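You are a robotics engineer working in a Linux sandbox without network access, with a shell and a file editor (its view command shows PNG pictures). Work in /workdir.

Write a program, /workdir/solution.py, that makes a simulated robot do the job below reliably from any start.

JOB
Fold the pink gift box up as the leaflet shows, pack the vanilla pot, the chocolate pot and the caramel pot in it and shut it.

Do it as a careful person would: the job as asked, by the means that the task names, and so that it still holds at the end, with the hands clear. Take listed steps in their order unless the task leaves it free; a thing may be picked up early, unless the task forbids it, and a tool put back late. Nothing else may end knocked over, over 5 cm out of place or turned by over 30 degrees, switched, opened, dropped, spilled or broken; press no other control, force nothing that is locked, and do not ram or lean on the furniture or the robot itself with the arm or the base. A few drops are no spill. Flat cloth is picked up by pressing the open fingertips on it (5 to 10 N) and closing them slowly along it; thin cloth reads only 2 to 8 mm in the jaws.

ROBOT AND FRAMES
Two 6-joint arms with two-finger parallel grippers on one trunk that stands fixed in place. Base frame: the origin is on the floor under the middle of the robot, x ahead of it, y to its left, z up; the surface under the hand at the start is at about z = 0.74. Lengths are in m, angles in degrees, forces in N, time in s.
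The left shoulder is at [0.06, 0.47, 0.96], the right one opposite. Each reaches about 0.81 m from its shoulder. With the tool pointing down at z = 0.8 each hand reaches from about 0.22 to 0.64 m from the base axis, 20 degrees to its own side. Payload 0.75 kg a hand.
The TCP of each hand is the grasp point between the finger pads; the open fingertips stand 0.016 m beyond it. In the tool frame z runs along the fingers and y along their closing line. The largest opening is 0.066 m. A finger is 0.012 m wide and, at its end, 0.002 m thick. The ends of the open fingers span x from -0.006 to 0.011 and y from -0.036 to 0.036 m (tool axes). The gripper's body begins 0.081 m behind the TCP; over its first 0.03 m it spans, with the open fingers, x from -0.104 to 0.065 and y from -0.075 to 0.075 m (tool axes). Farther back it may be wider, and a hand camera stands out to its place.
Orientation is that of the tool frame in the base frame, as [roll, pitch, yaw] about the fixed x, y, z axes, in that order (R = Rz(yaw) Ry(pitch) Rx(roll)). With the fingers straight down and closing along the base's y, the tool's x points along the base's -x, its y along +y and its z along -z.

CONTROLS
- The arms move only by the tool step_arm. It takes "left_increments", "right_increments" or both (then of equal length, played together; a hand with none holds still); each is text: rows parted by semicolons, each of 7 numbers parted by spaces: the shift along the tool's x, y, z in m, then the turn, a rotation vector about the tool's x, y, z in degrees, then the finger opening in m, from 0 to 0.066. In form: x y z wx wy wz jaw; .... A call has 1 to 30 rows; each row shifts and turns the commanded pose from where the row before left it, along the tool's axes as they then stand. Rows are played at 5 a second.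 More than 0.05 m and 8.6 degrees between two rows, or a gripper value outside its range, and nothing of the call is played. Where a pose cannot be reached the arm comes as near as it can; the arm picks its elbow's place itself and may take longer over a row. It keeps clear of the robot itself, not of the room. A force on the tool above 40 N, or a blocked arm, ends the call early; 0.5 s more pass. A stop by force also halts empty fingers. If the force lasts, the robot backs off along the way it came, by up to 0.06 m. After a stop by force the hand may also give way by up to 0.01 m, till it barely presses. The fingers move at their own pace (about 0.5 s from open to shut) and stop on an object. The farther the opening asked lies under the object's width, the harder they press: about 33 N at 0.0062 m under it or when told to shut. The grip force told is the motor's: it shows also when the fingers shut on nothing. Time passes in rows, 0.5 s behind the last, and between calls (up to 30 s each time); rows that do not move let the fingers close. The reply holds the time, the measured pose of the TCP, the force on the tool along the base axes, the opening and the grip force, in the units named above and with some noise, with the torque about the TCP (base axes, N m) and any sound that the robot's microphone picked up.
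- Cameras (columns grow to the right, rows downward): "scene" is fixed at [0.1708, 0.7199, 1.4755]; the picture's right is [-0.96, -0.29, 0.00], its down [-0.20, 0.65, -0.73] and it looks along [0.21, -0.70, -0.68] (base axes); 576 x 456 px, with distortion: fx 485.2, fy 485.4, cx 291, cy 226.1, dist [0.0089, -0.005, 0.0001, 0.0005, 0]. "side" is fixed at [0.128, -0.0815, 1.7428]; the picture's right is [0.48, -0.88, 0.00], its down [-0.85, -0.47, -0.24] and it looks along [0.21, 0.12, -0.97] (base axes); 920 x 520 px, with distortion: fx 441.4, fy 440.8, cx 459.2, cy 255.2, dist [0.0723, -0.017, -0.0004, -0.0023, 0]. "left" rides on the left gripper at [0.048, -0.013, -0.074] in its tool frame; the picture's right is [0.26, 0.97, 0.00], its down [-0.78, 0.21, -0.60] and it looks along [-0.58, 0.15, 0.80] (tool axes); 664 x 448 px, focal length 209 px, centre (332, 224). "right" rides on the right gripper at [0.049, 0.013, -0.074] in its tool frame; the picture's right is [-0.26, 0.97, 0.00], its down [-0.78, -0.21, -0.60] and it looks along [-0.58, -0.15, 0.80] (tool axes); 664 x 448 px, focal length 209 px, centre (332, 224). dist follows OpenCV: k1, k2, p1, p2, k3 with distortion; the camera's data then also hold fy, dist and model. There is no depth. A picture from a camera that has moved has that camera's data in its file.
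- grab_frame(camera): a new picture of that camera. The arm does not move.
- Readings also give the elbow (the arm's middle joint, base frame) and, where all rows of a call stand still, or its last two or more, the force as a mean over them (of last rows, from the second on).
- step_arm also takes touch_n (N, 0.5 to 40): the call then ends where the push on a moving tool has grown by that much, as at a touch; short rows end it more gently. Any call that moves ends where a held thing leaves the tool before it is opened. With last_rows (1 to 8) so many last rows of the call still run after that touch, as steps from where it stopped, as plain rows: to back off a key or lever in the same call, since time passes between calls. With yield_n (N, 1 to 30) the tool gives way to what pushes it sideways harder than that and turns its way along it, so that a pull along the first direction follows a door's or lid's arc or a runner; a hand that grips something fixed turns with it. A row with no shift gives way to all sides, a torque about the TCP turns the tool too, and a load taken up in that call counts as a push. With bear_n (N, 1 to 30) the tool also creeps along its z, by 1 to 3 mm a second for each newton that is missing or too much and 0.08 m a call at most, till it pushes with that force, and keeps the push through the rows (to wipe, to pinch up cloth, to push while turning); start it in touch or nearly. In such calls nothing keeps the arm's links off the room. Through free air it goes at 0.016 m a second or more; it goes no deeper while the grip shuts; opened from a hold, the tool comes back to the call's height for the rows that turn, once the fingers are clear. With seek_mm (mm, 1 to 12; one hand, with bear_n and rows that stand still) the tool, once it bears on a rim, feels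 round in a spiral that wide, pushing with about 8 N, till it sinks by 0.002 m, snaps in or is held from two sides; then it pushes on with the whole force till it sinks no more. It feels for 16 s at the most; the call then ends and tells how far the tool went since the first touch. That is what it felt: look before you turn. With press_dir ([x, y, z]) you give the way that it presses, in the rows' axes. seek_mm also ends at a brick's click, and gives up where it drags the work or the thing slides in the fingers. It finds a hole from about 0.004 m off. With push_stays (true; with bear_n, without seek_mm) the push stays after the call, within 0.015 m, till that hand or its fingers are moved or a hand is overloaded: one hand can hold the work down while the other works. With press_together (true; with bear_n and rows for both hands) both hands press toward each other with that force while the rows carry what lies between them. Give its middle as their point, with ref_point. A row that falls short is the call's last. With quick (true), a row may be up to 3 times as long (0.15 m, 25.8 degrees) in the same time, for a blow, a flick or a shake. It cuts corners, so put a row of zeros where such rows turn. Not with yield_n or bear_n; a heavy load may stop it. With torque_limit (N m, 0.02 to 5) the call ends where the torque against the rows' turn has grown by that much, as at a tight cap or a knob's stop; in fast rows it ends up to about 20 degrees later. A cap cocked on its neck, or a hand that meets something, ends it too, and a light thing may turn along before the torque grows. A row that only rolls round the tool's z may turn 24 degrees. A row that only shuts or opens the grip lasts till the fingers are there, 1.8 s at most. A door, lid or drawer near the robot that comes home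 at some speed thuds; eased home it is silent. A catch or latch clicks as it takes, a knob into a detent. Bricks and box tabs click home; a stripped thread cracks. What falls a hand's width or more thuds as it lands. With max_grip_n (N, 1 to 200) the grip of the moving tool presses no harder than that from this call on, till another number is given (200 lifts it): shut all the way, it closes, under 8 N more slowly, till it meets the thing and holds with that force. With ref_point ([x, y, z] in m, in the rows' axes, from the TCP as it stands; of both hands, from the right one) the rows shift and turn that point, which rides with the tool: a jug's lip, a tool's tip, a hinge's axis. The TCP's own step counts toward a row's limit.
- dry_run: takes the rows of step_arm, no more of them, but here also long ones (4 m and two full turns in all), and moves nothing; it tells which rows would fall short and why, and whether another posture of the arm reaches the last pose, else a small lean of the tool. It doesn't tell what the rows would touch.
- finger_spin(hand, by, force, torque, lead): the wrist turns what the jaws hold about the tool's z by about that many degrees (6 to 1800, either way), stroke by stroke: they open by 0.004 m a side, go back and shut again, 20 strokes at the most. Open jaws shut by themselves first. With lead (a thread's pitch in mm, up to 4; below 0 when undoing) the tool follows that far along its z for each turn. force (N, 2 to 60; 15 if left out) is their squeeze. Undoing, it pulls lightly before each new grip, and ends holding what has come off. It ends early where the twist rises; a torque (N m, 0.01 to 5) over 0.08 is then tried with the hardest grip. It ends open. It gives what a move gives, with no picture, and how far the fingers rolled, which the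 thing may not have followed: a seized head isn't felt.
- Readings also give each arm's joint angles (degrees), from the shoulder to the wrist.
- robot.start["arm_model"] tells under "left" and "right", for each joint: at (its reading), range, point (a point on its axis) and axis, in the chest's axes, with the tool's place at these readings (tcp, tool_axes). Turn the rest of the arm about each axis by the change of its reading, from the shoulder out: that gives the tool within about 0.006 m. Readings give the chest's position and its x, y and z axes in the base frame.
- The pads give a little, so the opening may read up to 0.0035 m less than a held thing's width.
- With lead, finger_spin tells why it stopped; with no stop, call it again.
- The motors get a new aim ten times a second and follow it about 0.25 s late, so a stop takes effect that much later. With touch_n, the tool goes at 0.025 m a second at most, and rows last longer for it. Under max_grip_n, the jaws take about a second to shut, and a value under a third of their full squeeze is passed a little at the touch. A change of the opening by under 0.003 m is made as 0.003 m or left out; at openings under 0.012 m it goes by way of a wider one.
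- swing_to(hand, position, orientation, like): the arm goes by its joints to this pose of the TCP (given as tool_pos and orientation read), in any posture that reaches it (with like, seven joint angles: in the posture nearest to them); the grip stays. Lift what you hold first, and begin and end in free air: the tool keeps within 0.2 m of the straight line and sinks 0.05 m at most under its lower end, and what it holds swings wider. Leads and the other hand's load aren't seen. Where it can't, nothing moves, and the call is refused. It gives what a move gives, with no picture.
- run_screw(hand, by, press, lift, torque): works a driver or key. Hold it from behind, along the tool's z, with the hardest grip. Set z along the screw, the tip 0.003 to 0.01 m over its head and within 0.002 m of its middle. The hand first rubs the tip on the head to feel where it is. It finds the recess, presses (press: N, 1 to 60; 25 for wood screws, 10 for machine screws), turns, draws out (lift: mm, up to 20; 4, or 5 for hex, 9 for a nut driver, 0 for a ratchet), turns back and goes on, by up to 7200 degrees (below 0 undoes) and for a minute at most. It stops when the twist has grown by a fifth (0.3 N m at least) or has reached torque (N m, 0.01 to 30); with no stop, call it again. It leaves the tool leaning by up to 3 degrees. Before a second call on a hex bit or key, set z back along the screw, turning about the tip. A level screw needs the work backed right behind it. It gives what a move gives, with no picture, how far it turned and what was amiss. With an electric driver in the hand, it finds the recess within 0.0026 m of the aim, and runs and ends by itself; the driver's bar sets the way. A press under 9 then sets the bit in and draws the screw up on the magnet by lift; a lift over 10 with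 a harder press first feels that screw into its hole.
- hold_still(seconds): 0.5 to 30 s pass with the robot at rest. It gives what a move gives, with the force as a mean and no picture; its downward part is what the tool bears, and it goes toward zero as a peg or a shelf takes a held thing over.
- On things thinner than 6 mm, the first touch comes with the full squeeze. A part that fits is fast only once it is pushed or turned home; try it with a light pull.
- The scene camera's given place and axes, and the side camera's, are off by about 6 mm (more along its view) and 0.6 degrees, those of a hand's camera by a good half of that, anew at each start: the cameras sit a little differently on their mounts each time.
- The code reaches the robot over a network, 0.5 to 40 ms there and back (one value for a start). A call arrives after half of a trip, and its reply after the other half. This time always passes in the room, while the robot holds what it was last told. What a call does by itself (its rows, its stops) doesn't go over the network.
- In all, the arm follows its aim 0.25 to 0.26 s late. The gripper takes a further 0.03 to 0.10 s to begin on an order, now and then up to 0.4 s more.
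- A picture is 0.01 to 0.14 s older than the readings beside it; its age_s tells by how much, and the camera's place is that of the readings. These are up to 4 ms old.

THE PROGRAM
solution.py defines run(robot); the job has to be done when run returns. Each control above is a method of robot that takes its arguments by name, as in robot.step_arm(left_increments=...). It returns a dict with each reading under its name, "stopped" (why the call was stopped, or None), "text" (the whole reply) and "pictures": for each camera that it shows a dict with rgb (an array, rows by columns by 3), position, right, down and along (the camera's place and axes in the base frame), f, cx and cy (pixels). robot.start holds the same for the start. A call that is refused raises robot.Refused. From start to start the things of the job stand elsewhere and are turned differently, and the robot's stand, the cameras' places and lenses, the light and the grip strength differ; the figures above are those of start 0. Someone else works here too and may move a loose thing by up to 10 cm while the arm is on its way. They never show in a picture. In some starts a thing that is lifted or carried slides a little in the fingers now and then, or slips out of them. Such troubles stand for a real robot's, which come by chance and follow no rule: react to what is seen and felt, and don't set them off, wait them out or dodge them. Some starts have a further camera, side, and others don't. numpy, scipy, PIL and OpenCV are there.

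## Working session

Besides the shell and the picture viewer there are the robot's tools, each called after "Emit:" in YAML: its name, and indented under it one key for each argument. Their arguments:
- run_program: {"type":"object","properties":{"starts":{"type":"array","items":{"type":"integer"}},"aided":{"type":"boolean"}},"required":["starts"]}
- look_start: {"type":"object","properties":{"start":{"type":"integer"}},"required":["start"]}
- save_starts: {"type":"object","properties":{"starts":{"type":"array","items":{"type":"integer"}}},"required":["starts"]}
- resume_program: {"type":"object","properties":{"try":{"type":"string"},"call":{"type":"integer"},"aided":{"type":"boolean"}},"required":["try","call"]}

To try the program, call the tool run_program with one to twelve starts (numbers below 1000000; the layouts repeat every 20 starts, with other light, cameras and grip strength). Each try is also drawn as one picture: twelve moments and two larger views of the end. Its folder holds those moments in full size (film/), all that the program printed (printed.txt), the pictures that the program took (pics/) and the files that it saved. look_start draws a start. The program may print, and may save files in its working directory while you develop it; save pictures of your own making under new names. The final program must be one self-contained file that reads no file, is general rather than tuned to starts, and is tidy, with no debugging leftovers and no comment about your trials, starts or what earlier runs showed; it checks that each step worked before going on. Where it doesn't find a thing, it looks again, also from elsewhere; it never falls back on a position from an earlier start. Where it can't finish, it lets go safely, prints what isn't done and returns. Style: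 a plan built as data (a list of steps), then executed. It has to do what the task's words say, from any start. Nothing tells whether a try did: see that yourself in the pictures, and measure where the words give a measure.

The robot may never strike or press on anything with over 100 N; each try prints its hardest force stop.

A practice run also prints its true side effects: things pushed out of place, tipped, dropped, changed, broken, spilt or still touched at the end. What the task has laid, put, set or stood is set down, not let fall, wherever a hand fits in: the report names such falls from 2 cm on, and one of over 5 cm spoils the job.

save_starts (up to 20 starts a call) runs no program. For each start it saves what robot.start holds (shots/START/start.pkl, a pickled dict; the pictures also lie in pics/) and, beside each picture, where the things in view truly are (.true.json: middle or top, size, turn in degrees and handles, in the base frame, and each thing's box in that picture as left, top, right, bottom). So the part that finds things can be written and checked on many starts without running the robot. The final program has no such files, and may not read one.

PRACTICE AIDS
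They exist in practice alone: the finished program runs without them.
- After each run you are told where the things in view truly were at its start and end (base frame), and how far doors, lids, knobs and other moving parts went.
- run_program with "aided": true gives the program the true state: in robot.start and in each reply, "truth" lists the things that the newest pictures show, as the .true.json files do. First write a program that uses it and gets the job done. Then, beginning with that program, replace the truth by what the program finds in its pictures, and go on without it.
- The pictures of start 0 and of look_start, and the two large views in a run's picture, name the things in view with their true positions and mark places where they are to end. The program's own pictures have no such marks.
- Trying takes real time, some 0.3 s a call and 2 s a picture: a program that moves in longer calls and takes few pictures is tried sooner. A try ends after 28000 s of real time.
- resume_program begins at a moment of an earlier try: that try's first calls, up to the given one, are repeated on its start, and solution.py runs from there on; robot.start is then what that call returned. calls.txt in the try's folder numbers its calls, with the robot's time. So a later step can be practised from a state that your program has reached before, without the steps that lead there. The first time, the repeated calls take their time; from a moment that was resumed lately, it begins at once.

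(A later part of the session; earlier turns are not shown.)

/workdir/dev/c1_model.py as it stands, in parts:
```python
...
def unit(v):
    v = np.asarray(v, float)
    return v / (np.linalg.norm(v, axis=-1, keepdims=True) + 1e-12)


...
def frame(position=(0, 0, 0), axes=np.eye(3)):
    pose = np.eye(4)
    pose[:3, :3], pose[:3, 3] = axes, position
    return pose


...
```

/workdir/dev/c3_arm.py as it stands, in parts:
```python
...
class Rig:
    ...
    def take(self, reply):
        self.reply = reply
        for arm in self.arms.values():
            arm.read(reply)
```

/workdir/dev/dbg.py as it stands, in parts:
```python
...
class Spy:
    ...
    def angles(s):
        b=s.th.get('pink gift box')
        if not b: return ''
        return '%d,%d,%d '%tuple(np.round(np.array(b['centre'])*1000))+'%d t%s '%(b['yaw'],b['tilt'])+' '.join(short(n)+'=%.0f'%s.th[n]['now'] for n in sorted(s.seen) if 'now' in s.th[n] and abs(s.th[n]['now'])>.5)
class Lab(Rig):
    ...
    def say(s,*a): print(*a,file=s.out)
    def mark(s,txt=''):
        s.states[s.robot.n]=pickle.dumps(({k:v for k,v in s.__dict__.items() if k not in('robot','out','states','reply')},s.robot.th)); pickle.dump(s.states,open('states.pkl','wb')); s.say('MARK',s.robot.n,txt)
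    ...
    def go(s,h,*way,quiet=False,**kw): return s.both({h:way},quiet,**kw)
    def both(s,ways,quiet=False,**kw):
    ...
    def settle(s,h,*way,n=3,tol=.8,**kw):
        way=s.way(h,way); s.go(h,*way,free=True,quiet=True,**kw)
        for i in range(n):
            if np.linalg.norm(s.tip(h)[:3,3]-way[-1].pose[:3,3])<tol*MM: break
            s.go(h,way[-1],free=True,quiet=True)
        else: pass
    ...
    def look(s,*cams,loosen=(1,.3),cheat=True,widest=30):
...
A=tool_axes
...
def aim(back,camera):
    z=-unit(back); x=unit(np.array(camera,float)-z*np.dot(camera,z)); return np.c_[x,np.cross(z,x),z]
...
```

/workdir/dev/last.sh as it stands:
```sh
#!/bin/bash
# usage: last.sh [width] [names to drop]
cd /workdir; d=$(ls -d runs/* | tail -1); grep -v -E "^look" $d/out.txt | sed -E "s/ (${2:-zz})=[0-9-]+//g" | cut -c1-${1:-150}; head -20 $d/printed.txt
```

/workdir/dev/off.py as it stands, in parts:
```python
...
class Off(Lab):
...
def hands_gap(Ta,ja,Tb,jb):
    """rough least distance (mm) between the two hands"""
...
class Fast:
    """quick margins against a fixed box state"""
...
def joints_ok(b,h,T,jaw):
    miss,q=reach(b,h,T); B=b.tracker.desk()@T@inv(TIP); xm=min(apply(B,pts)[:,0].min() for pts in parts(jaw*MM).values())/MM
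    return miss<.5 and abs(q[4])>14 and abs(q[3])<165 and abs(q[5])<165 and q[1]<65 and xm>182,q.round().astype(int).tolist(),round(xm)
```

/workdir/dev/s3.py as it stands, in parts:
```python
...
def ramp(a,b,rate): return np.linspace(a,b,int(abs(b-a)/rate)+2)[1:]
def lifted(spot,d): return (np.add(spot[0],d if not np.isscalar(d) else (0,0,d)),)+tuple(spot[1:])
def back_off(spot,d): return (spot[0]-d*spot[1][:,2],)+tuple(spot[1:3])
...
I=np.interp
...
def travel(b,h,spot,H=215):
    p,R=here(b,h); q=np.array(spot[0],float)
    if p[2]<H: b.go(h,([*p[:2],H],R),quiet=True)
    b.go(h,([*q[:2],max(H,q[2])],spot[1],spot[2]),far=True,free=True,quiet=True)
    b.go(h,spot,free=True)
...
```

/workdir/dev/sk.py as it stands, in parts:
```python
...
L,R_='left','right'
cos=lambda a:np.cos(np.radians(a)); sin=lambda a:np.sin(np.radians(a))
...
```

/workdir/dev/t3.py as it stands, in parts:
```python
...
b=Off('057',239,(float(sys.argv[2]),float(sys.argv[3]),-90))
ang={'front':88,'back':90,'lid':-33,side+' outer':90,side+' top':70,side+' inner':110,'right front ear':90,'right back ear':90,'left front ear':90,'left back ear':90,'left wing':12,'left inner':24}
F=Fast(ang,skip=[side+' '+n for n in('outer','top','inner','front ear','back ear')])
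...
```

Emit:
resume_program:
  try: "081_start6"
  call: 332
  aided: true

```text
start 6: the program ran to its end; ended at 777 s after 75 calls; force stops 0; side effects: none; picture: runs/084_start6/film.png
truly, at the start (base frame, m): pink gift box middle [0.35, 0.163, 0.741], turned -108.0 degrees; vanilla pot middle [0.341, -0.184, 0.771], turned -87.0 degrees; pink gift box inside top [0.354, 0.161, 0.742], turned -108.0 degrees; chocolate pot middle [0.428, -0.161, 0.771], turned -75.0 degrees; caramel pot middle [0.515, -0.138, 0.771], turned -63.0 degrees; pink gift box front wall middle [0.275, 0.187, 0.741], turned to 0.0 degrees (shut 90.0, open 0.0); pink gift box back wall middle [0.425, 0.138, 0.741], turned to -0.0 degrees (shut 90.0, open 0.0); pink gift box right outer wall middle [0.308, 0.035, 0.741], turned to -0.0 degrees (shut 90.0, open 0.0); pink gift box right front ear middle [0.237, 0.068, 0.741], turned to -0.0 degrees (shut 90.0, open 0.0); pink gift box right back ear middle [0.384, 0.019, 0.741], turned to 0.0 degrees (shut 90.0, open 0.0); pink gift box right wall top middle [0.299, 0.007, 0.741], turned to -0.0 degrees (shut 90.0, open 0.0); pot board middle [0.428, -0.161, 0.745], turned -75.0 degrees; pink gift box right inner wall middle [0.289, -0.022, 0.741], turned to -0.0 degrees (shut 90.0, open 0.0); pink gift box lid middle [0.499, 0.113, 0.741], turned to -0.0 degrees (shut 90.0, open 0.0); pink gift box left outer wall middle [0.392, 0.29, 0.741], turned to -0.0 degrees (shut 90.0, open 0.0); pink gift box right lid wing middle [0.463, 0.001, 0.741], turned to 0.0 degrees (shut 90.0, open 0.0)
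truly, at the end (base frame, m): pink gift box middle [0.345, 0.06, 0.741], turned -89.0 degrees; vanilla pot middle [0.348, 0.11, 0.763], turned -41.0 degrees; pink gift box inside top [0.349, 0.06, 0.742], turned -89.0 degrees; chocolate pot middle [0.346, 0.054, 0.763], turned -75.0 degrees; caramel pot middle [0.349, 0.003, 0.763], turned -63.0 degrees; pink gift box right lid wing middle [0.426, -0.057, 0.84], turned to 0.1 degrees (shut 90.0, open 0.0); pink gift box right wall top middle [0.347, -0.044, 0.797], turned to 94.5 degrees (shut 90.0, open 0.0); pink gift box right outer wall middle [0.347, -0.046, 0.769], turned to 89.5 degrees (shut 90.0, open 0.0); pink gift box right inner wall middle [0.347, -0.041, 0.769], turned to 84.8 degrees (shut 90.0, open 0.0); pink gift box right back ear middle [0.376, -0.043, 0.767], turned to 89.4 degrees (shut 90.0, open 0.0); pot board middle [0.428, -0.161, 0.745], turned -75.0 degrees; pink gift box lid middle [0.423, 0.061, 0.839], turned to -32.8 degrees (shut 90.0, open 0.0); pink gift box left lid wing middle [0.418, 0.179, 0.842], turned to 12.1 degrees (shut 90.0, open 0.0); pink gift box front wall middle [0.294, 0.059, 0.769], turned to 89.3 degrees (shut 90.0, open 0.0); pink gift box tuck flap middle [0.464, 0.062, 0.902], turned to 0.2 degrees (shut 90.0, open 0.0); pink gift box back wall middle [0.396, 0.061, 0.769], turned to 90.1 degrees (shut 90.0, open 0.0)
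truly, parts that move: pink gift box front wall turns from 90 (shut) to 0 (open) degrees: 0 at the start, 0 to 89.3 on the way, 89.3 at the end; pink gift box back wall turns from 90 (shut) to 0 (open) degrees: -0 at the start, -0 to 90.1 on the way, 90.1 at the end; pink gift box right outer wall turns from 90 (shut) to 0 (open) degrees: -0 at the start, -0 to 90 on the way, 89.5 at the end; pink gift box right front ear turns from 90 (shut) to 0 (open) degrees: -0 at the start, -0 to 89.5 on the way, 89.4 at the end; pink gift box right back ear turns from 90 (shut) to 0 (open) degrees: 0 at the start, 0 to 89.5 on the way, 89.4 at the end; pink gift box right wall top turns from 90 (shut) to 0 (open) degrees: -0 at the start, -0 to 96.3 on the way, 94.5 at the end; pink gift box right inner wall turns from 90 (shut) to 0 (open) degrees: -0 at the start, -0 to 84.8 on the way, 84.8 at the end; pink gift box lid turns from 90 (shut) to 0 (open) degrees: -0 at the start, -32.8 to -0 on the way, -32.8 at the end
```

```bash
cd /workdir; dev/last.sh 90 'ri|ro|rt|lw|rw|rbe|rfe|lbe|lfe|li|lo|lt|F|B|L' | tail -n +8
```

```text
338 r 103,0,125 e -0.9,-0.1,-0.1 F -1,1,-4 j66.0/0 | 345,60,741 -89 t0
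MARK 340 
341 l -280,-20,200 e -1.1,-0.1,-0.6 F 3,5,-1 j66.0/0 | 345,60,741 -89 t0
344 r 242,-10,81 e 1.2,1.5,0.1 F -0,1,3 j66.0/0 | 345,60,741 -89 t0
vanilla pot [238.4  20.5   9.5]
turn -45 9.75
vanilla pot [238.5  21.1   9.6]
351 r 236,23,36 e 0.4,0.8,1.2 F -2,1,0 j48.3/16 | 345,60,741 -89 t0
352 r 236,23,106 e 0.4,0.2,-1.6 F -0,0,-6 j48.3/16 | 345,60,741 -89 t0
vanilla pot [240.1  20.3  76.5] 1
354 r -52,1,103 e 0.7,-2.8,-0.5 F 11,-7,-0 j48.3/17 | 345,60,741 -89 t0
vanilla pot [-48.8   0.5  76.5] 1
358 r -52,1,36 e 1.8,-0.2,0.2 F -1,1,1 j48.3/16 | 345,60,741 -89 t0
359 r -52,1,27 e 0.2,2.6,1.0 F 1,0,9 j48.3/15 | 345,60,741 -89 t0
360 r -52,1,28 e -5.6,4.7,10.5 F -11,7,-4 j56.1/0 | 345,60,741 -89 t0
361 r -52,1,118 e 0.3,0.5,5.7 F -1,1,-4 j56.1/0 | 345,60,741 -89 t0
vanilla pot [-49.1   5.9   1.5] 0
MARK 362 
366 r 221,79,81 e 2.1,0.0,-0.2 F 0,2,2 j66.0/0 | 345,60,741 -89 t0
chocolate pot [222.8  77.7   9.5]
turn 0 12.0
chocolate pot [222.7  76.8   9.5]
373 r 220,78,36 e 0.7,0.6,1.3 F -2,3,0 j47.6/16 | 345,60,741 -89 t0
374 r 220,78,106 e 0.1,0.8,1.6 F -0,1,-6 j47.6/17 | 345,60,741 -89 t0
chocolate pot [222.6  76.9  80.5] 0
376 r 4,1,103 e 2.1,-1.9,0.3 F 9,-6,-1 j47.6/17 | 345,60,741 -89 t0
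chocolate pot [ 6.6  1.  76.5] 0
380 r 4,1,36 e 1.9,-0.5,-2.2 F -0,2,1 j47.6/16 | 345,60,741 -89 t0
381 r 4,1,27 e 0.7,-0.2,1.3 F 5,-3,12 j47.6/16 | 345,60,741 -89 t0
382 r 4,1,28 e -1.0,0.4,5.9 F -5,3,-4 j55.8/0 | 345,60,741 -89 t0
383 r 4,1,118 e -0.7,1.3,4.5 F -1,1,-4 j55.8/0 | 345,60,741 -89 t0
chocolate pot [5.3 2.1 1.5] 0
MARK 384 
388 r 201,165,81 e 1.8,0.2,-2.7 F -1,0,3 j65.6/0 | 345,60,741 -89 t0
caramel pot [202.2 164.1   9.5]
turn 0 12.0
caramel pot [202.2 163.9   9.5]
395 r 201,164,36 e -1.5,0.4,1.4 F -0,1,2 j48.3/16 | 345,60,741 -89 t0
396 r 201,164,106 e -1.1,0.1,2.3 F -0,0,-6 j48.3/16 | 345,60,741 -89 t0
caramel pot [201.  164.7  80.5] 1
398 r 59,1,103 e -0.1,-1.8,2.1 F 8,-6,-1 j47.9/16 | 345,60,741 -89 t0
caramel pot [61.6 -0.1 77.5] 1
402 r 59,1,36 e -0.3,0.3,-0.3 F -1,1,1 j47.9/16 | 345,60,741 -89 t0
403 r 59,1,27 e -0.4,0.8,2.6 F 4,-1,11 j47.9/16 | 345,60,741 -89 t0
404 r 59,1,28 e -3.2,2.4,5.3 F -1,2,-4 j56.1/0 | 345,60,741 -89 t0
405 r 59,1,118 e -1.9,1.0,4.3 F -1,1,-5 j56.1/0 | 345,60,741 -89 t0
caramel pot [57.9  3.3  1.5] 0
MARK 406 
MARK 407 
```

```bash
cd /workdir; cat >> dev/s3.py <<'E'
def lid_frame(beta): return np.array([0,51,56.55]),np.array([0,-sin(beta),cos(beta)]),np.array([0,-cos(beta),-sin(beta)])
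def wing_push(h,beta,phi,gap=0):
    k=SIDE[h]; o,e,n=lid_frame(beta); d=k*X*cos(phi)+n*sin(phi); out=k*X*sin(phi)-n*cos(phi)
    return (o+k*97.5*X+56*e+I(phi,[0,90],[33,37])*d+(I(phi,[0,90],[18,3])+gap)*out,A(0,k*(12 if h==L else 24),I(phi,[0,150],[14,6])),0)
def fold_wing(b,h,beta=-33,top=175):
    S=lambda *a:wing_push(h,beta,*a)
    travel(b,h,lifted(S(0,25),60)); b.look(h); b.go(h,S(0,25),free=True)
    for a,c in ((-10,45),(45,90),(90,135),(135,160),(160,top)): b.go(h,*[S(x) for x in ramp(a,c,8)],free=True)
    b.take(b.robot.hold_still(seconds=8)); b.look(h); b.say(b.robot.angles())
    b.go(h,*[S(a) for a in ramp(top,80,8)],S(80,15),lifted(S(80,25),90),free=True); b.look(h); b.say(b.robot.angles()); b.mark()
def lid_push(beta,f=0,s=82,u=-45):
    o,e,n=lid_frame(beta); return (o+u*X+s*e-I(beta,[0,70],[4,1])*n,A(90,-20,I(beta,[0,60],[8,4])),0,f)
def tuck_push(beta,phi,r=35,gap=0,u=45):
    o,e,n=lid_frame(beta); _,d,m=lid_frame(beta+phi)
    return (o+99.2*e+u*X+r*d-(3+gap)*m,A(90,18,I(phi,[30,110],[-3,-30])),0)
def shut_lid(b):
    R=lid_push(0)[1]
    travel(b,L,([-45,158,150],R,0)); b.look(L)
    b.go(L,([-45,110,135],R,0),step=.008,free=True); b.go(L,([-45,85,132],R,0),step=.008,free=True)
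    for a,c in ((-15,0),(0,20),(20,35),(35,58)): b.go(L,*[lid_push(x) for x in ramp(a,c,4)],free=True)
    b.mark()
    travel(b,R_,tuck_push(58,0,35,30),170); b.look(R_)
    for a,c in ((0,50),(50,90),(90,116)): b.go(R_,*[tuck_push(58,x) for x in ramp(a,c,8)],free=True)
    b.look(R_); b.mark()
    b.both({L:[lid_push(x) for x in ramp(58,68,2)],R_:[tuck_push(x,115,I(x,[58,68],[35,27])) for x in ramp(58,68,2)]})
    p=tuck_push(68,115,27,15); b.go(R_,p,back_off(p,30),lifted(back_off(p,30),(120,20,60))); b.look(R_)
    b.go(L,*[lid_push(x,I(x,[68,90],[0,3])) for x in ramp(68,88,3)])
    for x,f in ((90,5),(92,9),(93,14)): b.go(L,lid_push(x,f))
    b.mark(); b.go(L,lifted(lid_push(90),10),lifted(lid_push(90),100)); b.take(b.robot.hold_still(seconds=5)); b.look(L); b.say(b.robot.angles())
E
cat > dev/t4.py <<'E'
from off import *
from s3 import *
b=Off('084',407)
base={n:90 for n in INDEX if n not in('floor','lid','tuck') and 'wing' not in n}
def rep(h,sp,ang,skip):
    T=frame(np.array(sp[0])*MM,sp[1]); ok=joints_ok(b,h,T,0); m=Fast({**base,**ang},skip)(T,0); return '%s%s x%d %.0f%s/%s'%('' if ok[0] else '!',ok[1],ok[2],*m)
for h in HANDS:
    for phi in (0,90,160): print(h,phi,rep(h,wing_push(h,-33,phi),{'lid':-33,h+' wing':phi},[]))
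W={'left wing':88,'right wing':88}
print(rep(L,([-45,158,150],lid_push(0)[1]),{'lid':-33,**W},[]))
for be in (0,58,90): print(be,rep(L,lid_push(be),{'lid':be,'tuck':30 if be<90 else 90,**W},['lid']))
for be,phi,r in ((58,0,35),(58,60,35),(58,116,35),(68,115,27)):
    a,c=lid_push(be),tuck_push(be,phi,r); print(be,phi,rep(R_,c,{'lid':be,'tuck':phi,**W},[]),hands_gap(frame(a[0]*MM,a[1]),0,frame(c[0]*MM,c[1]),0))
E
cd dev; python t4.py
```

```text
left 0 [28, 35, 82, 18, 71, 22] x395 -5f-/lw
left 90 [35, 25, 91, 17, 65, 30] x342 -5f-/lw
left 160 [38, 31, 83, 15, 63, 34] x357 -2f-/lw
right 0 [36, 47, 62, 29, 72, 25] x404 -4f+/rw
right 90 [42, 37, 73, 27, 63, 30] x350 -0f+/rw
right 160 [45, 44, 62, 24, 63, 34] x362 -1f+/rw
[31, 44, 55, 22, 78, 119] x437 10f+/T
0 [38, 27, 87, 24, 61, 119] x334 -5f+/T
58 [46, 20, 106, 24, 44, 121] x255 7f+/T
90 [47, 24, 110, 28, 36, 117] x242 12f+/T
58 0 [63, 29, 85, 8, 50, -33] x203 1f+/T (29, 'cam', 'd405')
58 60 ![68, 29, 92, -8, 37, -19] x178 1f+/T (35, 'cam', 'd405')
58 116 ![72, 32, 97, -45, 31, 16] x174 0f-/T (32, 'rail', 'd405')
68 115 ![72, 33, 97, -47, 30, 18] x171 -0f-/T (31, 'rail', 'd405')
```

```bash
cd /workdir; sed -i 's/A(90,18,I(phi,\[30,110\],\[-3,-30\]))/A(0,20,I(phi,[30,110],[-3,-26]))/' dev/s3.py; cd dev; python t4.py | tail -4; cd ..; cat > solution.py <<'E'
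import sys; sys.path.insert(0,'/workdir/dev')
from s3 import *
def run(robot):
    b=Lab(robot,('084',407))
    fold_wing(b,R_); b.go(R_,([230,-10,200],A(0,10,0),0),quiet=True); fold_wing(b,L); shut_lid(b)
E
```

```text
58 0 [62, 27, 87, 10, 47, 55] x217 -0f-/T (39, 'cam', 'rail')
58 60 [66, 28, 94, -3, 35, 66] x196 0f+/T (31, 'cam', 'rail')
58 116 [69, 31, 98, -37, 27, 97] x191 -1f+/T (27, 'cam', 'rail')
68 115 [69, 32, 98, -38, 26, 99] x189 -2f-/T (27, 'cam', 'rail')
```

Emit:
resume_program:
  try: "084_start6"
  call: 407
  aided: true

```text
start 6: the program ran to its end; ended at 874 s after 56 calls; force stops 0; side effects: none; picture: runs/085_start6/film.png
truly, at the start (base frame, m): pink gift box middle [0.35, 0.163, 0.741], turned -108.0 degrees; vanilla pot middle [0.341, -0.184, 0.771], turned -87.0 degrees; pink gift box inside top [0.354, 0.161, 0.742], turned -108.0 degrees; chocolate pot middle [0.428, -0.161, 0.771], turned -75.0 degrees; caramel pot middle [0.515, -0.138, 0.771], turned -63.0 degrees; pink gift box front wall middle [0.275, 0.187, 0.741], turned to 0.0 degrees (shut 90.0, open 0.0); pink gift box back wall middle [0.425, 0.138, 0.741], turned to -0.0 degrees (shut 90.0, open 0.0); pink gift box right outer wall middle [0.308, 0.035, 0.741], turned to -0.0 degrees (shut 90.0, open 0.0); pink gift box right front ear middle [0.237, 0.068, 0.741], turned to -0.0 degrees (shut 90.0, open 0.0); pink gift box right back ear middle [0.384, 0.019, 0.741], turned to 0.0 degrees (shut 90.0, open 0.0); pink gift box right wall top middle [0.299, 0.007, 0.741], turned to -0.0 degrees (shut 90.0, open 0.0); pot board middle [0.428, -0.161, 0.745], turned -75.0 degrees; pink gift box right inner wall middle [0.289, -0.022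, 0.741], turned to -0.0 degrees (shut 90.0, open 0.0); pink gift box lid middle [0.499, 0.113, 0.741], turned to -0.0 degrees (shut 90.0, open 0.0); pink gift box left outer wall middle [0.392, 0.29, 0.741], turned to -0.0 degrees (shut 90.0, open 0.0); pink gift box right lid wing middle [0.463, 0.001, 0.741], turned to 0.0 degrees (shut 90.0, open 0.0)
truly, at the end (base frame, m): pink gift box middle [0.31, 0.028, 0.741], turned -93.0 degrees; vanilla pot middle [0.316, 0.079, 0.763], turned -45.0 degrees; pink gift box inside top [0.314, 0.028, 0.742], turned -93.0 degrees; chocolate pot middle [0.311, 0.022, 0.763], turned -79.0 degrees; caramel pot middle [0.31, -0.029, 0.763], turned -67.0 degrees; pink gift box tuck flap middle [0.26, 0.031, 0.87], turned to -1.2 degrees (shut 90.0, open 0.0); pink gift box lid middle [0.32, 0.028, 0.826], turned to 53.0 degrees (shut 90.0, open 0.0); pink gift box left lid wing middle [0.325, 0.146, 0.828], turned to -2.3 degrees (shut 90.0, open 0.0); pink gift box right lid wing middle [0.314, -0.09, 0.829], turned to -6.2 degrees (shut 90.0, open 0.0); pink gift box left wall top middle [0.316, 0.132, 0.797], turned to 94.4 degrees (shut 90.0, open 0.0); pink gift box right wall top middle [0.305, -0.075, 0.797], turned to 95.5 degrees (shut 90.0, open 0.0); pink gift box front wall middle [0.259, 0.031, 0.769], turned to 89.6 degrees (shut 90.0, open 0.0); pink gift box left inner wall middle [0.316, 0.129, 0.769], turned to 84.9 degrees (shut 90.0, open 0.0); pink gift box left outer wall middle [0.316, 0.134, 0.769], turned to 89.5 degrees (shut 90.0, open 0.0); pink gift box right front ear middle [0.276, -0.074, 0.767], turned to 89.4 degrees (shut 90.0, open 0.0); pink gift box right outer wall middle [0.305, -0.078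, 0.769], turned to 89.6 degrees (shut 90.0, open 0.0)
truly, parts that move: pink gift box front wall turns from 90 (shut) to 0 (open) degrees: 0 at the start, 0 to 89.6 on the way, 89.6 at the end; pink gift box back wall turns from 90 (shut) to 0 (open) degrees: -0 at the start, -0 to 91.4 on the way, 91.2 at the end; pink gift box right outer wall turns from 90 (shut) to 0 (open) degrees: -0 at the start, -0 to 90 on the way, 89.6 at the end; pink gift box right front ear turns from 90 (shut) to 0 (open) degrees: -0 at the start, -0 to 89.5 on the way, 89.4 at the end; pink gift box right back ear turns from 90 (shut) to 0 (open) degrees: 0 at the start, 0 to 89.5 on the way, 89.5 at the end; pink gift box right wall top turns from 90 (shut) to 0 (open) degrees: -0 at the start, -0 to 96.7 on the way, 95.5 at the end; pink gift box right inner wall turns from 90 (shut) to 0 (open) degrees: -0 at the start, -0 to 84.9 on the way, 84.9 at the end; pink gift box lid turns from 90 (shut) to 0 (open) degrees: -0 at the start, -32.8 to 88.4 on the way, 53 at the end
```

```bash
cd /workdir; dev/last.sh 120 'ri|ro|rt|rbe|rfe|lbe|lfe|li|lo|lt|F|B'
```

```text
410 r 130,118,140 e -1.1,0.7,0.5 F -1,2,3 j0.0/6 | 345,60,741 -89 t0 lw=12 L=-33
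412 r 130,118,80 e -0.9,0.3,-0.2 F -1,2,3 j0.0/6 | 345,60,741 -89 t0 lw=12 L=-33
413 r 130,67,113 e 4.8,2.8,-0.0 F -5,11,-2 j0.0/6 | 345,60,741 -89 t0 lw=12 L=-15 rw=8
414 r 101,50,124 e -0.8,0.4,1.4 F 6,-6,-0 j0.0/6 | 344,61,741 -90 t0 lw=12 L=1 rw=2
415 r 73,58,119 e 0.0,1.3,0.5 F 8,-7,1 j0.0/6 | 339,77,741 -88 t0 lw=12 L=-3 rw=1
416 r 64,69,112 e 2.0,1.5,-0.2 F 8,-8,1 j0.0/6 | 339,83,741 -86 t0 lw=12 L=-7 rw=1
417 r 61,76,107 e 1.0,-1.0,-0.6 F 8,-9,1 j0.0/6 | 339,86,741 -85 t0 lw=12 L=-9 rw=1
339,86,741 -85 t0 lw=12 L=-9 rw=1
420 r 133,56,210 e -3.0,-1.8,6.8 F 0,-1,-3 j0.0/6 | 328,110,741 -83 t0 lw=12 L=-12 rw=1
328,110,741 -83 t0 lw=12 L=-12 rw=1
MARK 421 
425 l -130,118,140 e 1.9,-1.3,-0.4 F -0,0,2 j0.0/21 | 328,110,741 -83 t0 lw=12 L=-12 rw=1
427 l -130,118,80 e -1.1,-0.2,-0.1 F -1,1,2 j0.0/21 | 328,110,741 -83 t0 lw=12 L=-12 rw=1
428 l -130,67,113 e 0.3,0.7,-2.0 F 4,6,-1 j0.0/21 | 328,110,741 -83 t0 lw=12 L=-12 rw=1
429 l -100,50,124 e -0.6,4.7,1.8 F -4,-3,-1 j0.0/21 | 326,105,741 -83 t0 lw=17 L=-2 rw=1
430 l -73,58,119 e 0.6,1.3,2.2 F -5,-3,2 j0.0/21 | 321,78,741 -85 t0 lw=17 L=-7 rw=1
431 l -64,69,112 e -2.2,3.0,1.4 F -6,-5,1 j0.0/21 | 321,72,741 -86 t0 lw=17 L=-13 rw=1 T=-1
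432 l -61,76,107 e -1.3,-0.4,-0.2 F -6,-4,3 j0.0/21 | 321,68,741 -87 t0 lw=16 L=-14 rw=1 T=-1
321,68,741 -87 t0 lw=16 L=-14 rw=1 T=-1
435 l -133,56,210 e 2.5,-2.3,0.8 F 1,1,-5 j0.0/22 | 311,28,741 -93 t0 lw=16 L=-12 rw=1 T=-1
311,28,741 -93 t0 lw=16 L=-12 rw=1 T=-1
MARK 436 
439 l -45,158,150 e 2.0,-1.4,-3.1 F 2,2,2 j0.0/21 | 311,28,741 -93 t0 lw=16 L=-12 rw=1 T=-1
441 l -45,110,135 e 0.5,1.1,-0.1 F 7,10,-2 j0.0/21 | 311,28,741 -93 t0 lw=16 L=-12 rw=1 T=-1
442 l -45,85,132 e -0.3,1.9,3.0 F 7,10,-1 j0.0/21 | 311,28,741 -93 t0 lw=16 L=-9 rw=1
443 l -45,55,139 e -1.4,0.3,-0.4 F 6,8,-1 j0.0/21 | 311,28,741 -93 t0 lw=16 L=4 rw=1
444 l -45,26,135 e 0.2,0.9,0.4 F 6,8,-2 j0.0/21 | 311,28,741 -93 t0 lw=16 L=17 rw=1
445 l -45,6,125 e -0.8,1.9,1.6 F 5,7,-0 j0.0/21 | 311,28,741 -93 t0 lw=16 L=31 rw=1
446 l -45,-18,101 e -0.1,1.0,1.4 F 4,5,0 j0.0/21 | 310,28,741 -93 t0 lw=3 L=56 rw=1
MARK 446 
448 r 45,-45,156 e 0.2,-0.9,-1.4 F -1,-0,3 j0.0/6 | 310,29,741 -93 t0 lw=2 L=56 rw=1
450 r 45,-67,101 e -1.7,0.3,0.5 F -1,0,4 j0.0/6 | 310,29,741 -93 t0 lw=-6 L=68 rw=-6 T=3
451 r 45,-54,81 e -1.8,-0.8,1.6 F -2,-0,5 j0.0/6 | 310,29,741 -93 t0 lw=-12 L=76 rw=-11 T=3
452 r 45,-40,75 e -1.9,-3.0,-2.0 F 6,-4,4 j0.0/6 | 311,28,741 -92 t0 lw=-15 L=81 rw=-14 T=2
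MARK 453 
454 l -45,-25,88 e 0.6,-3.0,-0.5 F 0,1,3 j0.0/21 | 312,29,741 -92 t0 lw=-17 L=84 rw=-15 T=2
454 r 45,-43,67 e -1.4,0.4,1.4 F -2,-1,5 j0.0/6 | 312,29,741 -92 t0 lw=-17 L=84 rw=-15 T=2
455 r 175,-50,151 e 0.3,3.6,-1.1 F -6,2,-2 j0.0/6 | 310,28,741 -93 t0 lw=-7 L=69 rw=-6 T=2
457 l -45,-31,60 e -0.4,-1.0,0.0 F 2,1,5 j0.0/21 | 310,28,741 -93 t0 lw=-20 L=88 rw=-18 T=1
458 l -45,-31,58 e -0.4,-0.9,2.2 F -4,-1,16 j0.0/21 | 310,28,741 -93 t0 lw=-20 L=88 rw=-18
459 l -45,-31,55 e -0.2,-0.8,4.7 F -7,-2,25 j0.0/21 | 310,28,741 -93 t0 lw=-21 L=88 rw=-18 T=-2
460 l -45,-31,53 e -0.0,-0.7,6.0 F -8,-3,33 j0.0/21 | 311,28,741 -93 t0 lw=-21 L=88 rw=-18 T=-2
MARK 460 
461 l -45,-31,158 e 0.6,-5.2,-3.1 F 1,0,-4 j0.0/21 | 310,28,741 -93 t0 lw=-2 L=53 rw=-6 T=-1
310,28,741 -93 t0 lw=-2 L=53 rw=-6 T=-1
```

```bash
cd /workdir; cat >> dev/s3.py <<'E'
def wing_grip(h,beta,phi,W=0,out=0,psi=28,s=68,r=29):
    k=SIDE[h]; o,e,n=lid_frame(beta); d=k*X*cos(phi)+n*sin(phi); back=cos(psi)*e+sin(psi)*d
    return (o+k*97.5*X+s*e+r*d+out*back,aim(back,d),W)
def tuck_grip(beta,phi,W=0,out=0,psi=15,u=-30,r=34):
    o,e,n=lid_frame(beta); d=lid_frame(beta+phi)[1]; back=cos(psi)*d-sin(psi)*X
    return (o+99.2*e+u*X+r*d+out*back,aim(back,X),W)
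def tuck_vee(beta,phi,gap=0,a=30,c=30,u=22,f=0,lean=10):
    o,e,n=lid_frame(beta); _,d,m=lid_frame(beta+phi); top=o+99.2*e+u*X
    p,q=top-a*e-.75*n,top+c*d-.75*m; y=unit(p-q); up=np.cross(X,y); W=np.linalg.norm(p-q)
    return ((p+q)/2+gap*up,aim(cos(lean)*up+sin(lean)*X,X),W,f)
def wing_side(h,beta,phi,gap=0,s=68,r=34):
    k=SIDE[h]; o,e,n=lid_frame(beta); d=k*X*cos(phi)+n*sin(phi); out=k*X*sin(phi)-n*cos(phi)
    return (o+k*97.5*X+s*e+r*d+(3+gap)*out,A(0,k*36,8),0)
E
cat > dev/t4.py <<'E'
from off import *
from s3 import *
b=Off('084',407)
base={n:90 for n in INDEX if n not in('floor','lid','tuck') and 'wing' not in n}
T=lambda sp:frame(np.array(sp[0])*MM,sp[1])
def rep(h,sp,ang,skip):
    ok=joints_ok(b,h,T(sp),sp[2]); m=Fast({**base,**ang},skip)(T(sp),sp[2]); return '%s%s x%d %.0f%s/%s'%('' if ok[0] else '!',ok[1][1:],ok[2],*m)
for psi in (20,35):
  for h in HANDS:
    print(psi,h,*[rep(h,wing_grip(h,-33,phi,W,psi=psi),{'lid':-33,h+' wing':phi},[h+' wing']) for phi,W in ((0,30),(60,0),(90,0),(115,0))],sep=' | ')
  print([hands_gap(T(wing_grip(L,-33,a,psi=psi)),0,T(wing_grip(R_,-33,c,psi=psi)),0) for a,c in ((60,60),(115,50),(85,85),(115,30))])
W={'left wing':60,'right wing':60}
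for psi in (0,15,45): print('tuck',psi,*[rep(L,tuck_grip(be,phi,j,psi=psi),{'lid':be,'tuck':phi,**W},['tuck']) for be,phi,j in ((-33,0,30),(-48,55,0),(-56,80,0),(-65,110,0))],sep=' | ')
for h in HANDS: print(h,*[rep(h,wing_side(h,be,phi),{'lid':be,'tuck':60,h+' wing':phi},[h+' wing']) for be,phi in ((-33,60),(-33,97),(20,97),(55,97))],sep=' | ')
W={'left wing':88,'right wing':88}
print(*[rep(R_,tuck_vee(be,phi),{'lid':be,'tuck':phi,**W},['tuck','lid']) for be,phi in ((45,60),(58,60),(58,118),(68,116))],sep=' | ')
E
cd dev; python t4.py
```

```text
20 | left | [42, 71, 32, 89, -66] x410 23f+/L | [31, 82, 17, 76, 1] x365 23f+/L | [34, 74, 8, 82, 37] x363 23f-/T | [42, 61, 4, 93, 65] x364 7f-/T
20 | right | [64, 29, 35, 102, -48] x420 23f+/L | [50, 46, 18, 89, 13] x372 23f+/L | ![67, 13, 10, 110, 48] x368 23f+/T | ![63, 16, 5, 113, 72] x368 8f+/T
[(85, 'rail', 'rail'), (45, 'rail', 'rail'), (51, 'rail', 'rail'), (63, 'rail', 'd405')]
35 | left | [38, 83, 45, 80, -76] x400 22f+/L | [21, 98, 18, 55, 0] x343 22f-/L | [26, 87, -1, 66, 44] x339 22f+/L | [37, 70, -9, 84, 71] x342 16f+/L
35 | right | [52, 57, 46, 83, -61] x411 22f+/L | [37, 71, 15, 63, 12] x350 22f+/L | [46, 51, -2, 82, 50] x344 22f+/L | ![64, 16, -8, 109, 72] x346 16f-/L
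[(110, 'rail', 'rail'), (44, 'rail', 'rail'), (56, 'rail', 'rail'), (74, 'rail', 'rail')]
tuck | 0 | ![63, 16, 21, 120, 133] x452 25/ | [39, 60, -5, 77, 137] x374 25/ | [32, 79, -22, 57, 152] x343 25/ | ![31, 94, -59, 45, -172] x292 25/
tuck | 15 | ![64, 16, 33, 115, 137] x449 25/ | [31, 75, 8, 59, 128] x374 25/ | [25, 91, -10, 37, 140] x343 25/ | [25, 106, -74, 24, -159] x293 21f-/L
tuck | 45 | [43, 66, 55, 81, 115] x426 22c+/T | [26, 96, 57, 42, 80] x375 22c+/T | [23, 107, 78, 25, 48] x350 22c+/T | [25, 117, 147, 25, -32] x320 13f+/lw
left | [21, 105, 46, 55, -2] x352 24f-/T | [22, 103, 46, 54, 1] x347 8f-/T | [16, 118, 53, 45, -6] x284 3f-/L | [20, 123, 62, 39, -16] x264 2f-/L
right | [34, 83, 42, 56, 13] x363 24f+/T | [35, 80, 41, 55, 16] x357 8f+/T | [29, 96, 47, 45, 11] x293 3f+/L | [32, 101, 54, 39, 4] x273 2f+/L
[52, 44, 18, 84, -36] x275 25/ | [44, 62, 7, 66, -33] x239 25/ | [39, 79, -30, 46, -6] x199 23f+/F | ![40, 83, -46, 44, 10] x169 8f+/F
```

```bash
cd /workdir; sed -i 's/aim(back,X),W)/aim(back,-X),W)/; s/def tuck_grip(beta,phi,W=0,out=0,psi=15/def tuck_grip(beta,phi,W=0,out=0,psi=8/; s/a=30,c=30,u=22/a=36,c=27,u=22/; s/out=0,psi=28,s=68/out=0,psi=35,s=66/' dev/s3.py; cat >> dev/s3.py <<'E'
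def fold_wings(b,top=115,low=55,be=-12):
    b0=b.robot.th['lid']['now']; p0={h:b.robot.th[h+' wing']['now'] for h in HANDS}
    G=lambda W,out=0:{h:[wing_grip(h,b0,p0[h],W,out)] for h in HANDS}
    b.both(G(66,60),far=True,free=True); b.look(*HANDS)
    b.both(G(40,30),free=True,quiet=True); b.both(G(40),free=True,quiet=True); b.both(G(40),free=True)
    b.both({h:[wing_grip(h,b0,p0[h],W) for W in (25,12,4,0,0,0)] for h in HANDS},max_grip_n=200)
    def to(a,c):
        n=int(np.abs(np.subtract(a,c)).max()/5)+2; P=np.linspace(a,c,n)[1:]
        b.both({h:[wing_grip(h,p[0],p[1+i]) for p in P] for i,h in enumerate(HANDS)}); return c
    s=to((b0,p0[L],p0[R_]),(be-5,low,low)); s=to(s,(be,top,low)); b.take(b.robot.hold_still(seconds=6))
    s=to(s,(be,low,low)); s=to(s,(be,low,top)); b.take(b.robot.hold_still(seconds=6)); s=to(s,(be-5,68,68))
    b.both({h:[wing_grip(h,be-5,68,W,out) for W,out in ((10,0),(30,0),(30,70))] for h in HANDS}); b.look(*HANDS); b.say(b.robot.angles()); b.mark()
def fold_tuck(b,top=112,be=-62):
    b0=b.robot.th['lid']['now']; S=tuck_grip
    b.go(R_,([230,0,200],A(0,10,0),66),quiet=True)
    b.go(L,([-150,60,250],A(0,-10,0),66),quiet=True)
    b.go(L,S(b0,0,66,50),far=True,free=True); b.look(L)
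    b.settle(L,S(b0,0,40),n=1); b.go(L,*[S(b0,0,W) for W in (25,12,4,0,0,0)])
    B=lambda p:I(p,[0,top],[b0,be])
    for a,c in ((0,30),(30,70),(70,top)): b.go(L,*[S(B(p),p) for p in ramp(a,c,5)])
    b.take(b.robot.hold_still(seconds=6))
    b.go(L,*[S(I(p,[65,top],[-30,be]),p) for p in ramp(top,65,5)])
    b.go(L,S(-30,65,10),S(-30,65,30),S(-30,65,30,50)); b.look(L); b.say(b.robot.angles()); b.mark()
def wings_in(b,end=52,top=98):
    b0=b.robot.th['lid']['now']; p0=np.mean([b.robot.th[h+' wing']['now'] for h in HANDS]); S=wing_side
    b.go(L,([-200,30,230],A(0,-10,0),66),quiet=True)
    b.both({h:[back_off(S(h,b0,p0,20),50)[:2]+(66,)] for h in HANDS},far=True,free=True); b.look(*HANDS)
    b.both({h:[S(h,b0,p0,12)] for h in HANDS},free=True)
    b.both({h:[S(h,b0,p) for p in ramp(p0,top,5)] for h in HANDS})
    for a,c in ((b0,0),(0,20),(20,35),(35,end)): b.both({h:[S(h,x,top) for x in ramp(a,c,4)] for h in HANDS})
    b.both({h:[S(h,end,top,15),lifted(S(h,end,top,50),70)] for h in HANDS}); b.look(*HANDS); b.say(b.robot.angles()); b.mark()
def tuck_in(b,top=118):
    h=R_; b0=b.robot.th['lid']['now']; p0=b.robot.th['tuck']['now']; S=tuck_vee
    b.go(L,([-260,0,200],A(0,-10,0),66),quiet=True)
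    wide=lambda sp:sp[:2]+(66,)
    b.go(h,([150,0,210],A(0,10,0),66),quiet=True); b.go(h,wide(S(b0,p0,60)),far=True,free=True); b.look(h)
    b.go(h,S(b0,p0,15),free=True); b.go(h,S(b0,p0))
    b.go(h,*[S(x,p0) for x in ramp(b0,56,3)])
    for a,c in ((p0,80),(80,100),(100,top)): b.go(h,*[S(56,p) for p in ramp(a,c,5)])
    b.go(h,*[S(x,top-(x-56)/3) for x in ramp(56,69,2)]); b.mark()
    def P(beta,W,s=63,f=0,gap=0):
        o,e,n=lid_frame(beta); R=A(90,10,I(beta,[69,90],[-22,-12])); y=R[:,1]*np.sign(R[1,1])
        return (o+22*X+s*e-(.75+gap)*n-y*W/2,R,W,f)
    b.go(h,P(69,50),P(69,66)); b.look(h)
    b.go(h,*[P(x,66) for x in ramp(69,80,3)]); b.mark()
    Q=lambda w,f=0:([22,-36,w],A(90,10,-3),0,f)
    b.go(h,P(80,66,gap=25),Q(110),Q(95),free=True)
    b.go(h,Q(70),Q(60,1),step=.004)
    for w,f in ((57.5,3),(56,6),(54,9)): b.go(h,Q(w,f),step=.002)
    b.go(h,Q(60),Q(140)); b.take(b.robot.hold_still(seconds=10)); b.look(h); b.say(b.robot.angles())
E
cat > solution.py <<'E'
import sys; sys.path.insert(0,'/workdir/dev')
from s3 import *
def run(robot):
    b=Lab(robot,('084',407))
    b.go(R_,([230,-10,200],A(0,10,0),66),quiet=True)
    fold_wings(b); fold_tuck(b); wings_in(b); tuck_in(b)
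E
```

```text
(no output)
```

Emit:
resume_program:
  try: "084_start6"
  call: 407
  aided: true

```text
start 6: the program ran to its end; ended at 923 s after 68 calls; force stops 0; side effects: none; picture: runs/086_start6/film.png
truly, at the start (base frame, m): pink gift box middle [0.35, 0.163, 0.741], turned -108.0 degrees; vanilla pot middle [0.341, -0.184, 0.771], turned -87.0 degrees; pink gift box inside top [0.354, 0.161, 0.742], turned -108.0 degrees; chocolate pot middle [0.428, -0.161, 0.771], turned -75.0 degrees; caramel pot middle [0.515, -0.138, 0.771], turned -63.0 degrees; pink gift box front wall middle [0.275, 0.187, 0.741], turned to 0.0 degrees (shut 90.0, open 0.0); pink gift box back wall middle [0.425, 0.138, 0.741], turned to -0.0 degrees (shut 90.0, open 0.0); pink gift box right outer wall middle [0.308, 0.035, 0.741], turned to -0.0 degrees (shut 90.0, open 0.0); pink gift box right front ear middle [0.237, 0.068, 0.741], turned to -0.0 degrees (shut 90.0, open 0.0); pink gift box right back ear middle [0.384, 0.019, 0.741], turned to 0.0 degrees (shut 90.0, open 0.0); pink gift box right wall top middle [0.299, 0.007, 0.741], turned to -0.0 degrees (shut 90.0, open 0.0); pot board middle [0.428, -0.161, 0.745], turned -75.0 degrees; pink gift box right inner wall middle [0.289, -0.022, 0.741], turned to -0.0 degrees (shut 90.0, open 0.0); pink gift box lid middle [0.499, 0.113, 0.741], turned to -0.0 degrees (shut 90.0, open 0.0); pink gift box left outer wall middle [0.392, 0.29, 0.741], turned to -0.0 degrees (shut 90.0, open 0.0); pink gift box right lid wing middle [0.463, 0.001, 0.741], turned to 0.0 degrees (shut 90.0, open 0.0)
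truly, at the end (base frame, m): pink gift box middle [0.349, 0.049, 0.741], turned -85.0 degrees; vanilla pot middle [0.351, 0.1, 0.763], turned -37.0 degrees; pink gift box inside top [0.353, 0.05, 0.742], turned -85.0 degrees; chocolate pot middle [0.353, 0.043, 0.763], turned -74.0 degrees; caramel pot middle [0.358, -0.008, 0.763], turned -60.0 degrees; pink gift box tuck flap middle [0.434, 0.056, 0.906], turned to 61.5 degrees (shut 90.0, open 0.0); pink gift box lid middle [0.424, 0.055, 0.841], turned to -28.7 degrees (shut 90.0, open 0.0); pink gift box right lid wing middle [0.416, -0.052, 0.851], turned to 66.6 degrees (shut 90.0, open 0.0); pink gift box front wall middle [0.298, 0.045, 0.769], turned to 89.4 degrees (shut 90.0, open 0.0); pink gift box right wall top middle [0.357, -0.054, 0.797], turned to 94.2 degrees (shut 90.0, open 0.0); pink gift box right front ear middle [0.328, -0.056, 0.768], turned to 89.4 degrees (shut 90.0, open 0.0); pink gift box right inner wall middle [0.357, -0.051, 0.769], turned to 85.0 degrees (shut 90.0, open 0.0); pink gift box back wall middle [0.4, 0.053, 0.769], turned to 90.1 degrees (shut 90.0, open 0.0); pink gift box left lid wing middle [0.399, 0.159, 0.851], turned to 67.4 degrees (shut 90.0, open 0.0); pink gift box right outer wall middle [0.358, -0.056, 0.769], turned to 89.5 degrees (shut 90.0, open 0.0); pink gift box left wall top middle [0.341, 0.153, 0.797], turned to 94.3 degrees (shut 90.0, open 0.0)
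truly, parts that move: pink gift box front wall turns from 90 (shut) to 0 (open) degrees: 0 at the start, 0 to 89.5 on the way, 89.4 at the end; pink gift box back wall turns from 90 (shut) to 0 (open) degrees: -0 at the start, -0 to 91.4 on the way, 90.1 at the end; pink gift box right outer wall turns from 90 (shut) to 0 (open) degrees: -0 at the start, -0 to 89.5 on the way, 89.5 at the end; pink gift box right front ear turns from 90 (shut) to 0 (open) degrees: -0 at the start, -0 to 89.4 on the way, 89.4 at the end; pink gift box right back ear turns from 90 (shut) to 0 (open) degrees: 0 at the start, 0 to 89.5 on the way, 89.4 at the end; pink gift box right wall top turns from 90 (shut) to 0 (open) degrees: -0 at the start, -0 to 94.5 on the way, 94.2 at the end; pink gift box right inner wall turns from 90 (shut) to 0 (open) degrees: -0 at the start, -0 to 85 on the way, 85 at the end; pink gift box lid turns from 90 (shut) to 0 (open) degrees: -0 at the start, -55.8 to -0 on the way, -28.7 at the end
```

```bash
cd /workdir; dev/last.sh 120 'ri|ro|rt|rbe|rfe|lbe|lfe|li|lo|lt|F|B' | sed -E 's/ F [-0-9,]+//'
```

```text
409 l -160,102,161 e -1.1,2.0,0.9 j66.0/0 | 345,60,741 -89 t0 lw=12 L=-33
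409 r 161,113,153 e 0.6,1.3,1.1 j66.0/0 | 345,60,741 -89 t0 lw=12 L=-33
414 l -126,82,115 e -0.6,-0.7,-0.2 j40.1/0 | 345,60,741 -89 t0 lw=12 L=-33
414 r 126,87,112 e 0.2,-0.6,-1.2 j39.1/0 | 345,60,741 -89 t0 lw=12 L=-33
415 l -126,82,115 e 0.4,2.2,0.7 j1.0/28 | 345,60,741 -89 t0 lw=11 L=-33 rw=1
415 r 126,87,112 e -0.1,1.5,1.3 j1.0/28 | 345,60,741 -89 t0 lw=11 L=-33 rw=1
416 l -114,48,127 e 0.6,1.7,2.4 j1.0/28 | 346,60,741 -89 t0 lw=55 L=-18 rw=55
416 r 114,48,127 e -0.7,0.7,2.3 j1.0/28 | 346,60,741 -89 t0 lw=55 L=-18 rw=55
417 l -85,39,127 e -0.5,3.3,1.6 j1.0/28 | 346,60,741 -89 t0 lw=116 L=-12 rw=54
417 r 114,41,126 e 0.4,1.0,2.7 j1.0/28 | 346,60,741 -89 t0 lw=116 L=-12 rw=54
419 l -114,41,126 e 1.1,2.7,2.8 j1.0/28 | 346,60,741 -89 t0 lw=56 L=-13 rw=54
419 r 114,41,126 e -0.1,0.6,2.8 j1.0/28 | 346,60,741 -89 t0 lw=56 L=-13 rw=54
420 l -114,41,126 e 0.9,2.9,2.6 j1.0/28 | 347,60,741 -89 t0 lw=55 L=-13 rw=114
420 r 85,39,127 e 0.8,0.6,2.3 j1.0/28 | 347,60,741 -89 t0 lw=55 L=-13 rw=114
422 l -108,45,128 e 0.9,2.9,2.2 j1.0/28 | 347,60,741 -89 t0 lw=69 L=-18 rw=68
422 r 108,45,128 e -0.1,0.3,2.6 j1.0/28 | 347,60,741 -89 t0 lw=69 L=-18 rw=68
423 l -123,26,193 e 0.9,1.1,-0.2 j29.6/0 | 347,60,741 -89 t0 lw=68 L=-24 rw=67
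423 r 123,26,193 e -0.9,-2.2,3.1 j29.9/0 | 347,60,741 -89 t0 lw=68 L=-24 rw=67
347,60,741 -89 t0 lw=68 L=-24 rw=67
MARK 425 
MISS 0.028790086283105646
428 l -37,124,224 e -18.7,-18.8,-15.8 j65.6/0 | 347,60,741 -89 t0 lw=68 L=-24 rw=67
MISS 0.003808583656998121
MISS 0.017322909220168
MISS 0.017322911220774537
432 l -30,104,179 e -5.0,-1.5,6.7 j1.0/28 | 355,59,744 -89 t4 lw=68 L=-24 rw=67 T=-2
433 l -30,109,173 e -0.4,-2.2,-4.1 j1.0/28 | 404,43,741 -88 t0 lw=68 L=-6 rw=67 T=3
434 l -30,111,155 e 6.7,1.3,25.2 j1.0/28 | 403,44,741 -88 t0 lw=68 L=-14 rw=67 T=38
435 l -30,113,125 e -0.8,6.0,18.8 j1.4/27 | 372,49,741 -86 t0 lw=68 L=-46 rw=67 T=99
437 l -30,81,170 e -2.6,-1.3,-0.9 j1.0/28 | 349,49,741 -86 t0 lw=67 L=-28 rw=67 T=62
438 l -37,53,211 e -1.3,-2.2,-3.9 j29.6/0 | 349,49,741 -86 t0 lw=67 L=-27 rw=67 T=62
349,49,741 -86 t0 lw=67 L=-27 rw=67 T=62
MARK 439 
441 l -161,69,167 e -4.5,-3.4,1.1 j65.6/0 | 349,49,741 -86 t0 lw=67 L=-27 rw=67 T=62
441 r 161,69,167 e -0.2,0.5,2.7 j66.0/0 | 349,49,741 -86 t0 lw=67 L=-27 rw=67 T=62
444 l -125,60,129 e -4.0,-4.2,0.8 j0.0/22 | 349,49,741 -86 t0 lw=67 rw=67 T=62
444 r 125,60,129 e 0.1,-0.4,1.6 j0.0/21 | 349,49,741 -86 t0 lw=67 rw=67 T=62
445 l -96,52,133 e -5.4,-1.6,-0.5 j0.0/22 | 349,49,741 -86 t0 lw=88 L=-28 rw=98 T=62
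445 r 96,52,133 e 0.8,2.9,-1.9 j0.0/22 | 349,49,741 -86 t0 lw=88 L=-28 rw=98 T=62
446 l -96,17,125 e -5.1,-3.0,-3.2 j0.0/22 | 349,49,741 -85 t0 lw=89 rw=93 T=62
446 r 96,17,125 e 2.0,1.5,0.9 j0.0/22 | 349,49,741 -85 t0 lw=89 rw=93 T=62
447 l -96,-4,109 e -5.5,-3.7,-0.7 j0.0/22 | 349,49,741 -85 t0 lw=68 rw=67
447 r 96,-4,109 e -0.1,-0.4,2.1 j0.0/22 | 349,49,741 -85 t0 lw=68 rw=67
448 l -96,-16,93 e -4.4,-3.3,1.6 j0.0/23 | 349,49,741 -85 t0 lw=68 rw=67
448 r 96,-16,93 e 1.6,-1.5,-4.1 j0.0/22 | 349,49,741 -85 t0 lw=68 rw=67
449 l -96,-24,72 e -4.4,-3.2,1.9 j0.0/22 | 349,49,741 -85 t0 lw=68 rw=67
449 r 96,-24,72 e 1.2,-0.2,-3.9 j0.0/22 | 349,49,741 -85 t0 lw=68 rw=67
450 l -145,-28,136 e -3.9,-1.4,-2.0 j0.0/22 | 349,49,741 -85 t0 lw=68 rw=67
450 r 145,-28,136 e 0.6,0.3,1.5 j0.0/22 | 349,49,741 -85 t0 lw=68 rw=67
349,49,741 -85 t0 lw=68 rw=67
MARK 452 
MISS 0.2510182963101919
455 r 22,142,138 e 90.2,-131.8,95.8 j66.0/0 | 349,49,741 -85 t0 lw=68 L=-21 rw=67 T=62
MISS 0.24072678229219627
457 r 22,97,139 e 69.3,-126.8,126.9 j55.1/0 | 349,49,741 -85 t0 lw=68 L=-21 rw=67 T=62
MISS 0.21977107284059466
458 r 22,82,140 e 66.2,-117.5,124.7 j55.1/0 | 349,49,741 -85 t0 lw=68 L=-21 rw=67 T=62
MISS 0.19916231695479913
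460 r 22,-28,96 e 27.6,-39.5,60.3 j55.1/0 | 349,49,741 -85 t0 L=-29 rw=67 T=62
461 r 22,-26,93 e 0.5,-0.4,-0.3 j49.0/0 | 349,49,741 -85 t0 L=-29 rw=67 T=62
462 r 22,-22,90 e -0.3,-0.1,-0.2 j42.2/0 | 349,49,741 -85 t0 L=-29 rw=67 T=62
463 r 22,-18,89 e 0.7,-0.2,0.1 j35.0/0 | 349,49,741 -85 t0 L=-29 rw=67 T=62
464 r 22,-24,72 e -0.6,-0.1,0.5 j35.0/0 | 349,49,741 -85 t0 L=-29 rw=67 T=62
MARK 464 
465 r 21,-38,68 e -0.3,-0.7,-0.1 j66.0/0 | 349,49,741 -85 t0 L=-29 rw=67
467 r 21,-43,59 e -1.5,0.0,-3.5 j66.0/0 | 349,49,741 -85 t0 L=-29
MARK 467 
468 r 22,-36,95 e 2.2,-0.5,-5.7 j0.0/20 | 349,49,741 -85 t0 L=-29 rw=67 T=62
469 r 22,-36,60 e 0.8,-0.4,-4.0 j0.0/20 | 349,49,741 -85 t0 L=-29 rw=67
470 r 22,-36,57 e 2.1,-1.5,-7.3 j0.0/20 | 349,49,741 -85 t0 L=-29 rw=67
471 r 22,-36,56 e 3.7,-2.6,-11.7 j0.0/20 | 349,49,741 -85 t0 L=-29 rw=67
472 r 22,-36,54 e 5.4,-3.6,-15.6 j0.0/20 | 349,49,741 -85 t0 L=-29 rw=67
473 r 22,-36,140 e -2.1,0.5,5.7 j0.0/21 | 349,49,741 -85 t0 lw=67 L=-29 rw=67 T=62
349,49,741 -85 t0 lw=67 L=-29 rw=67 T=62
```

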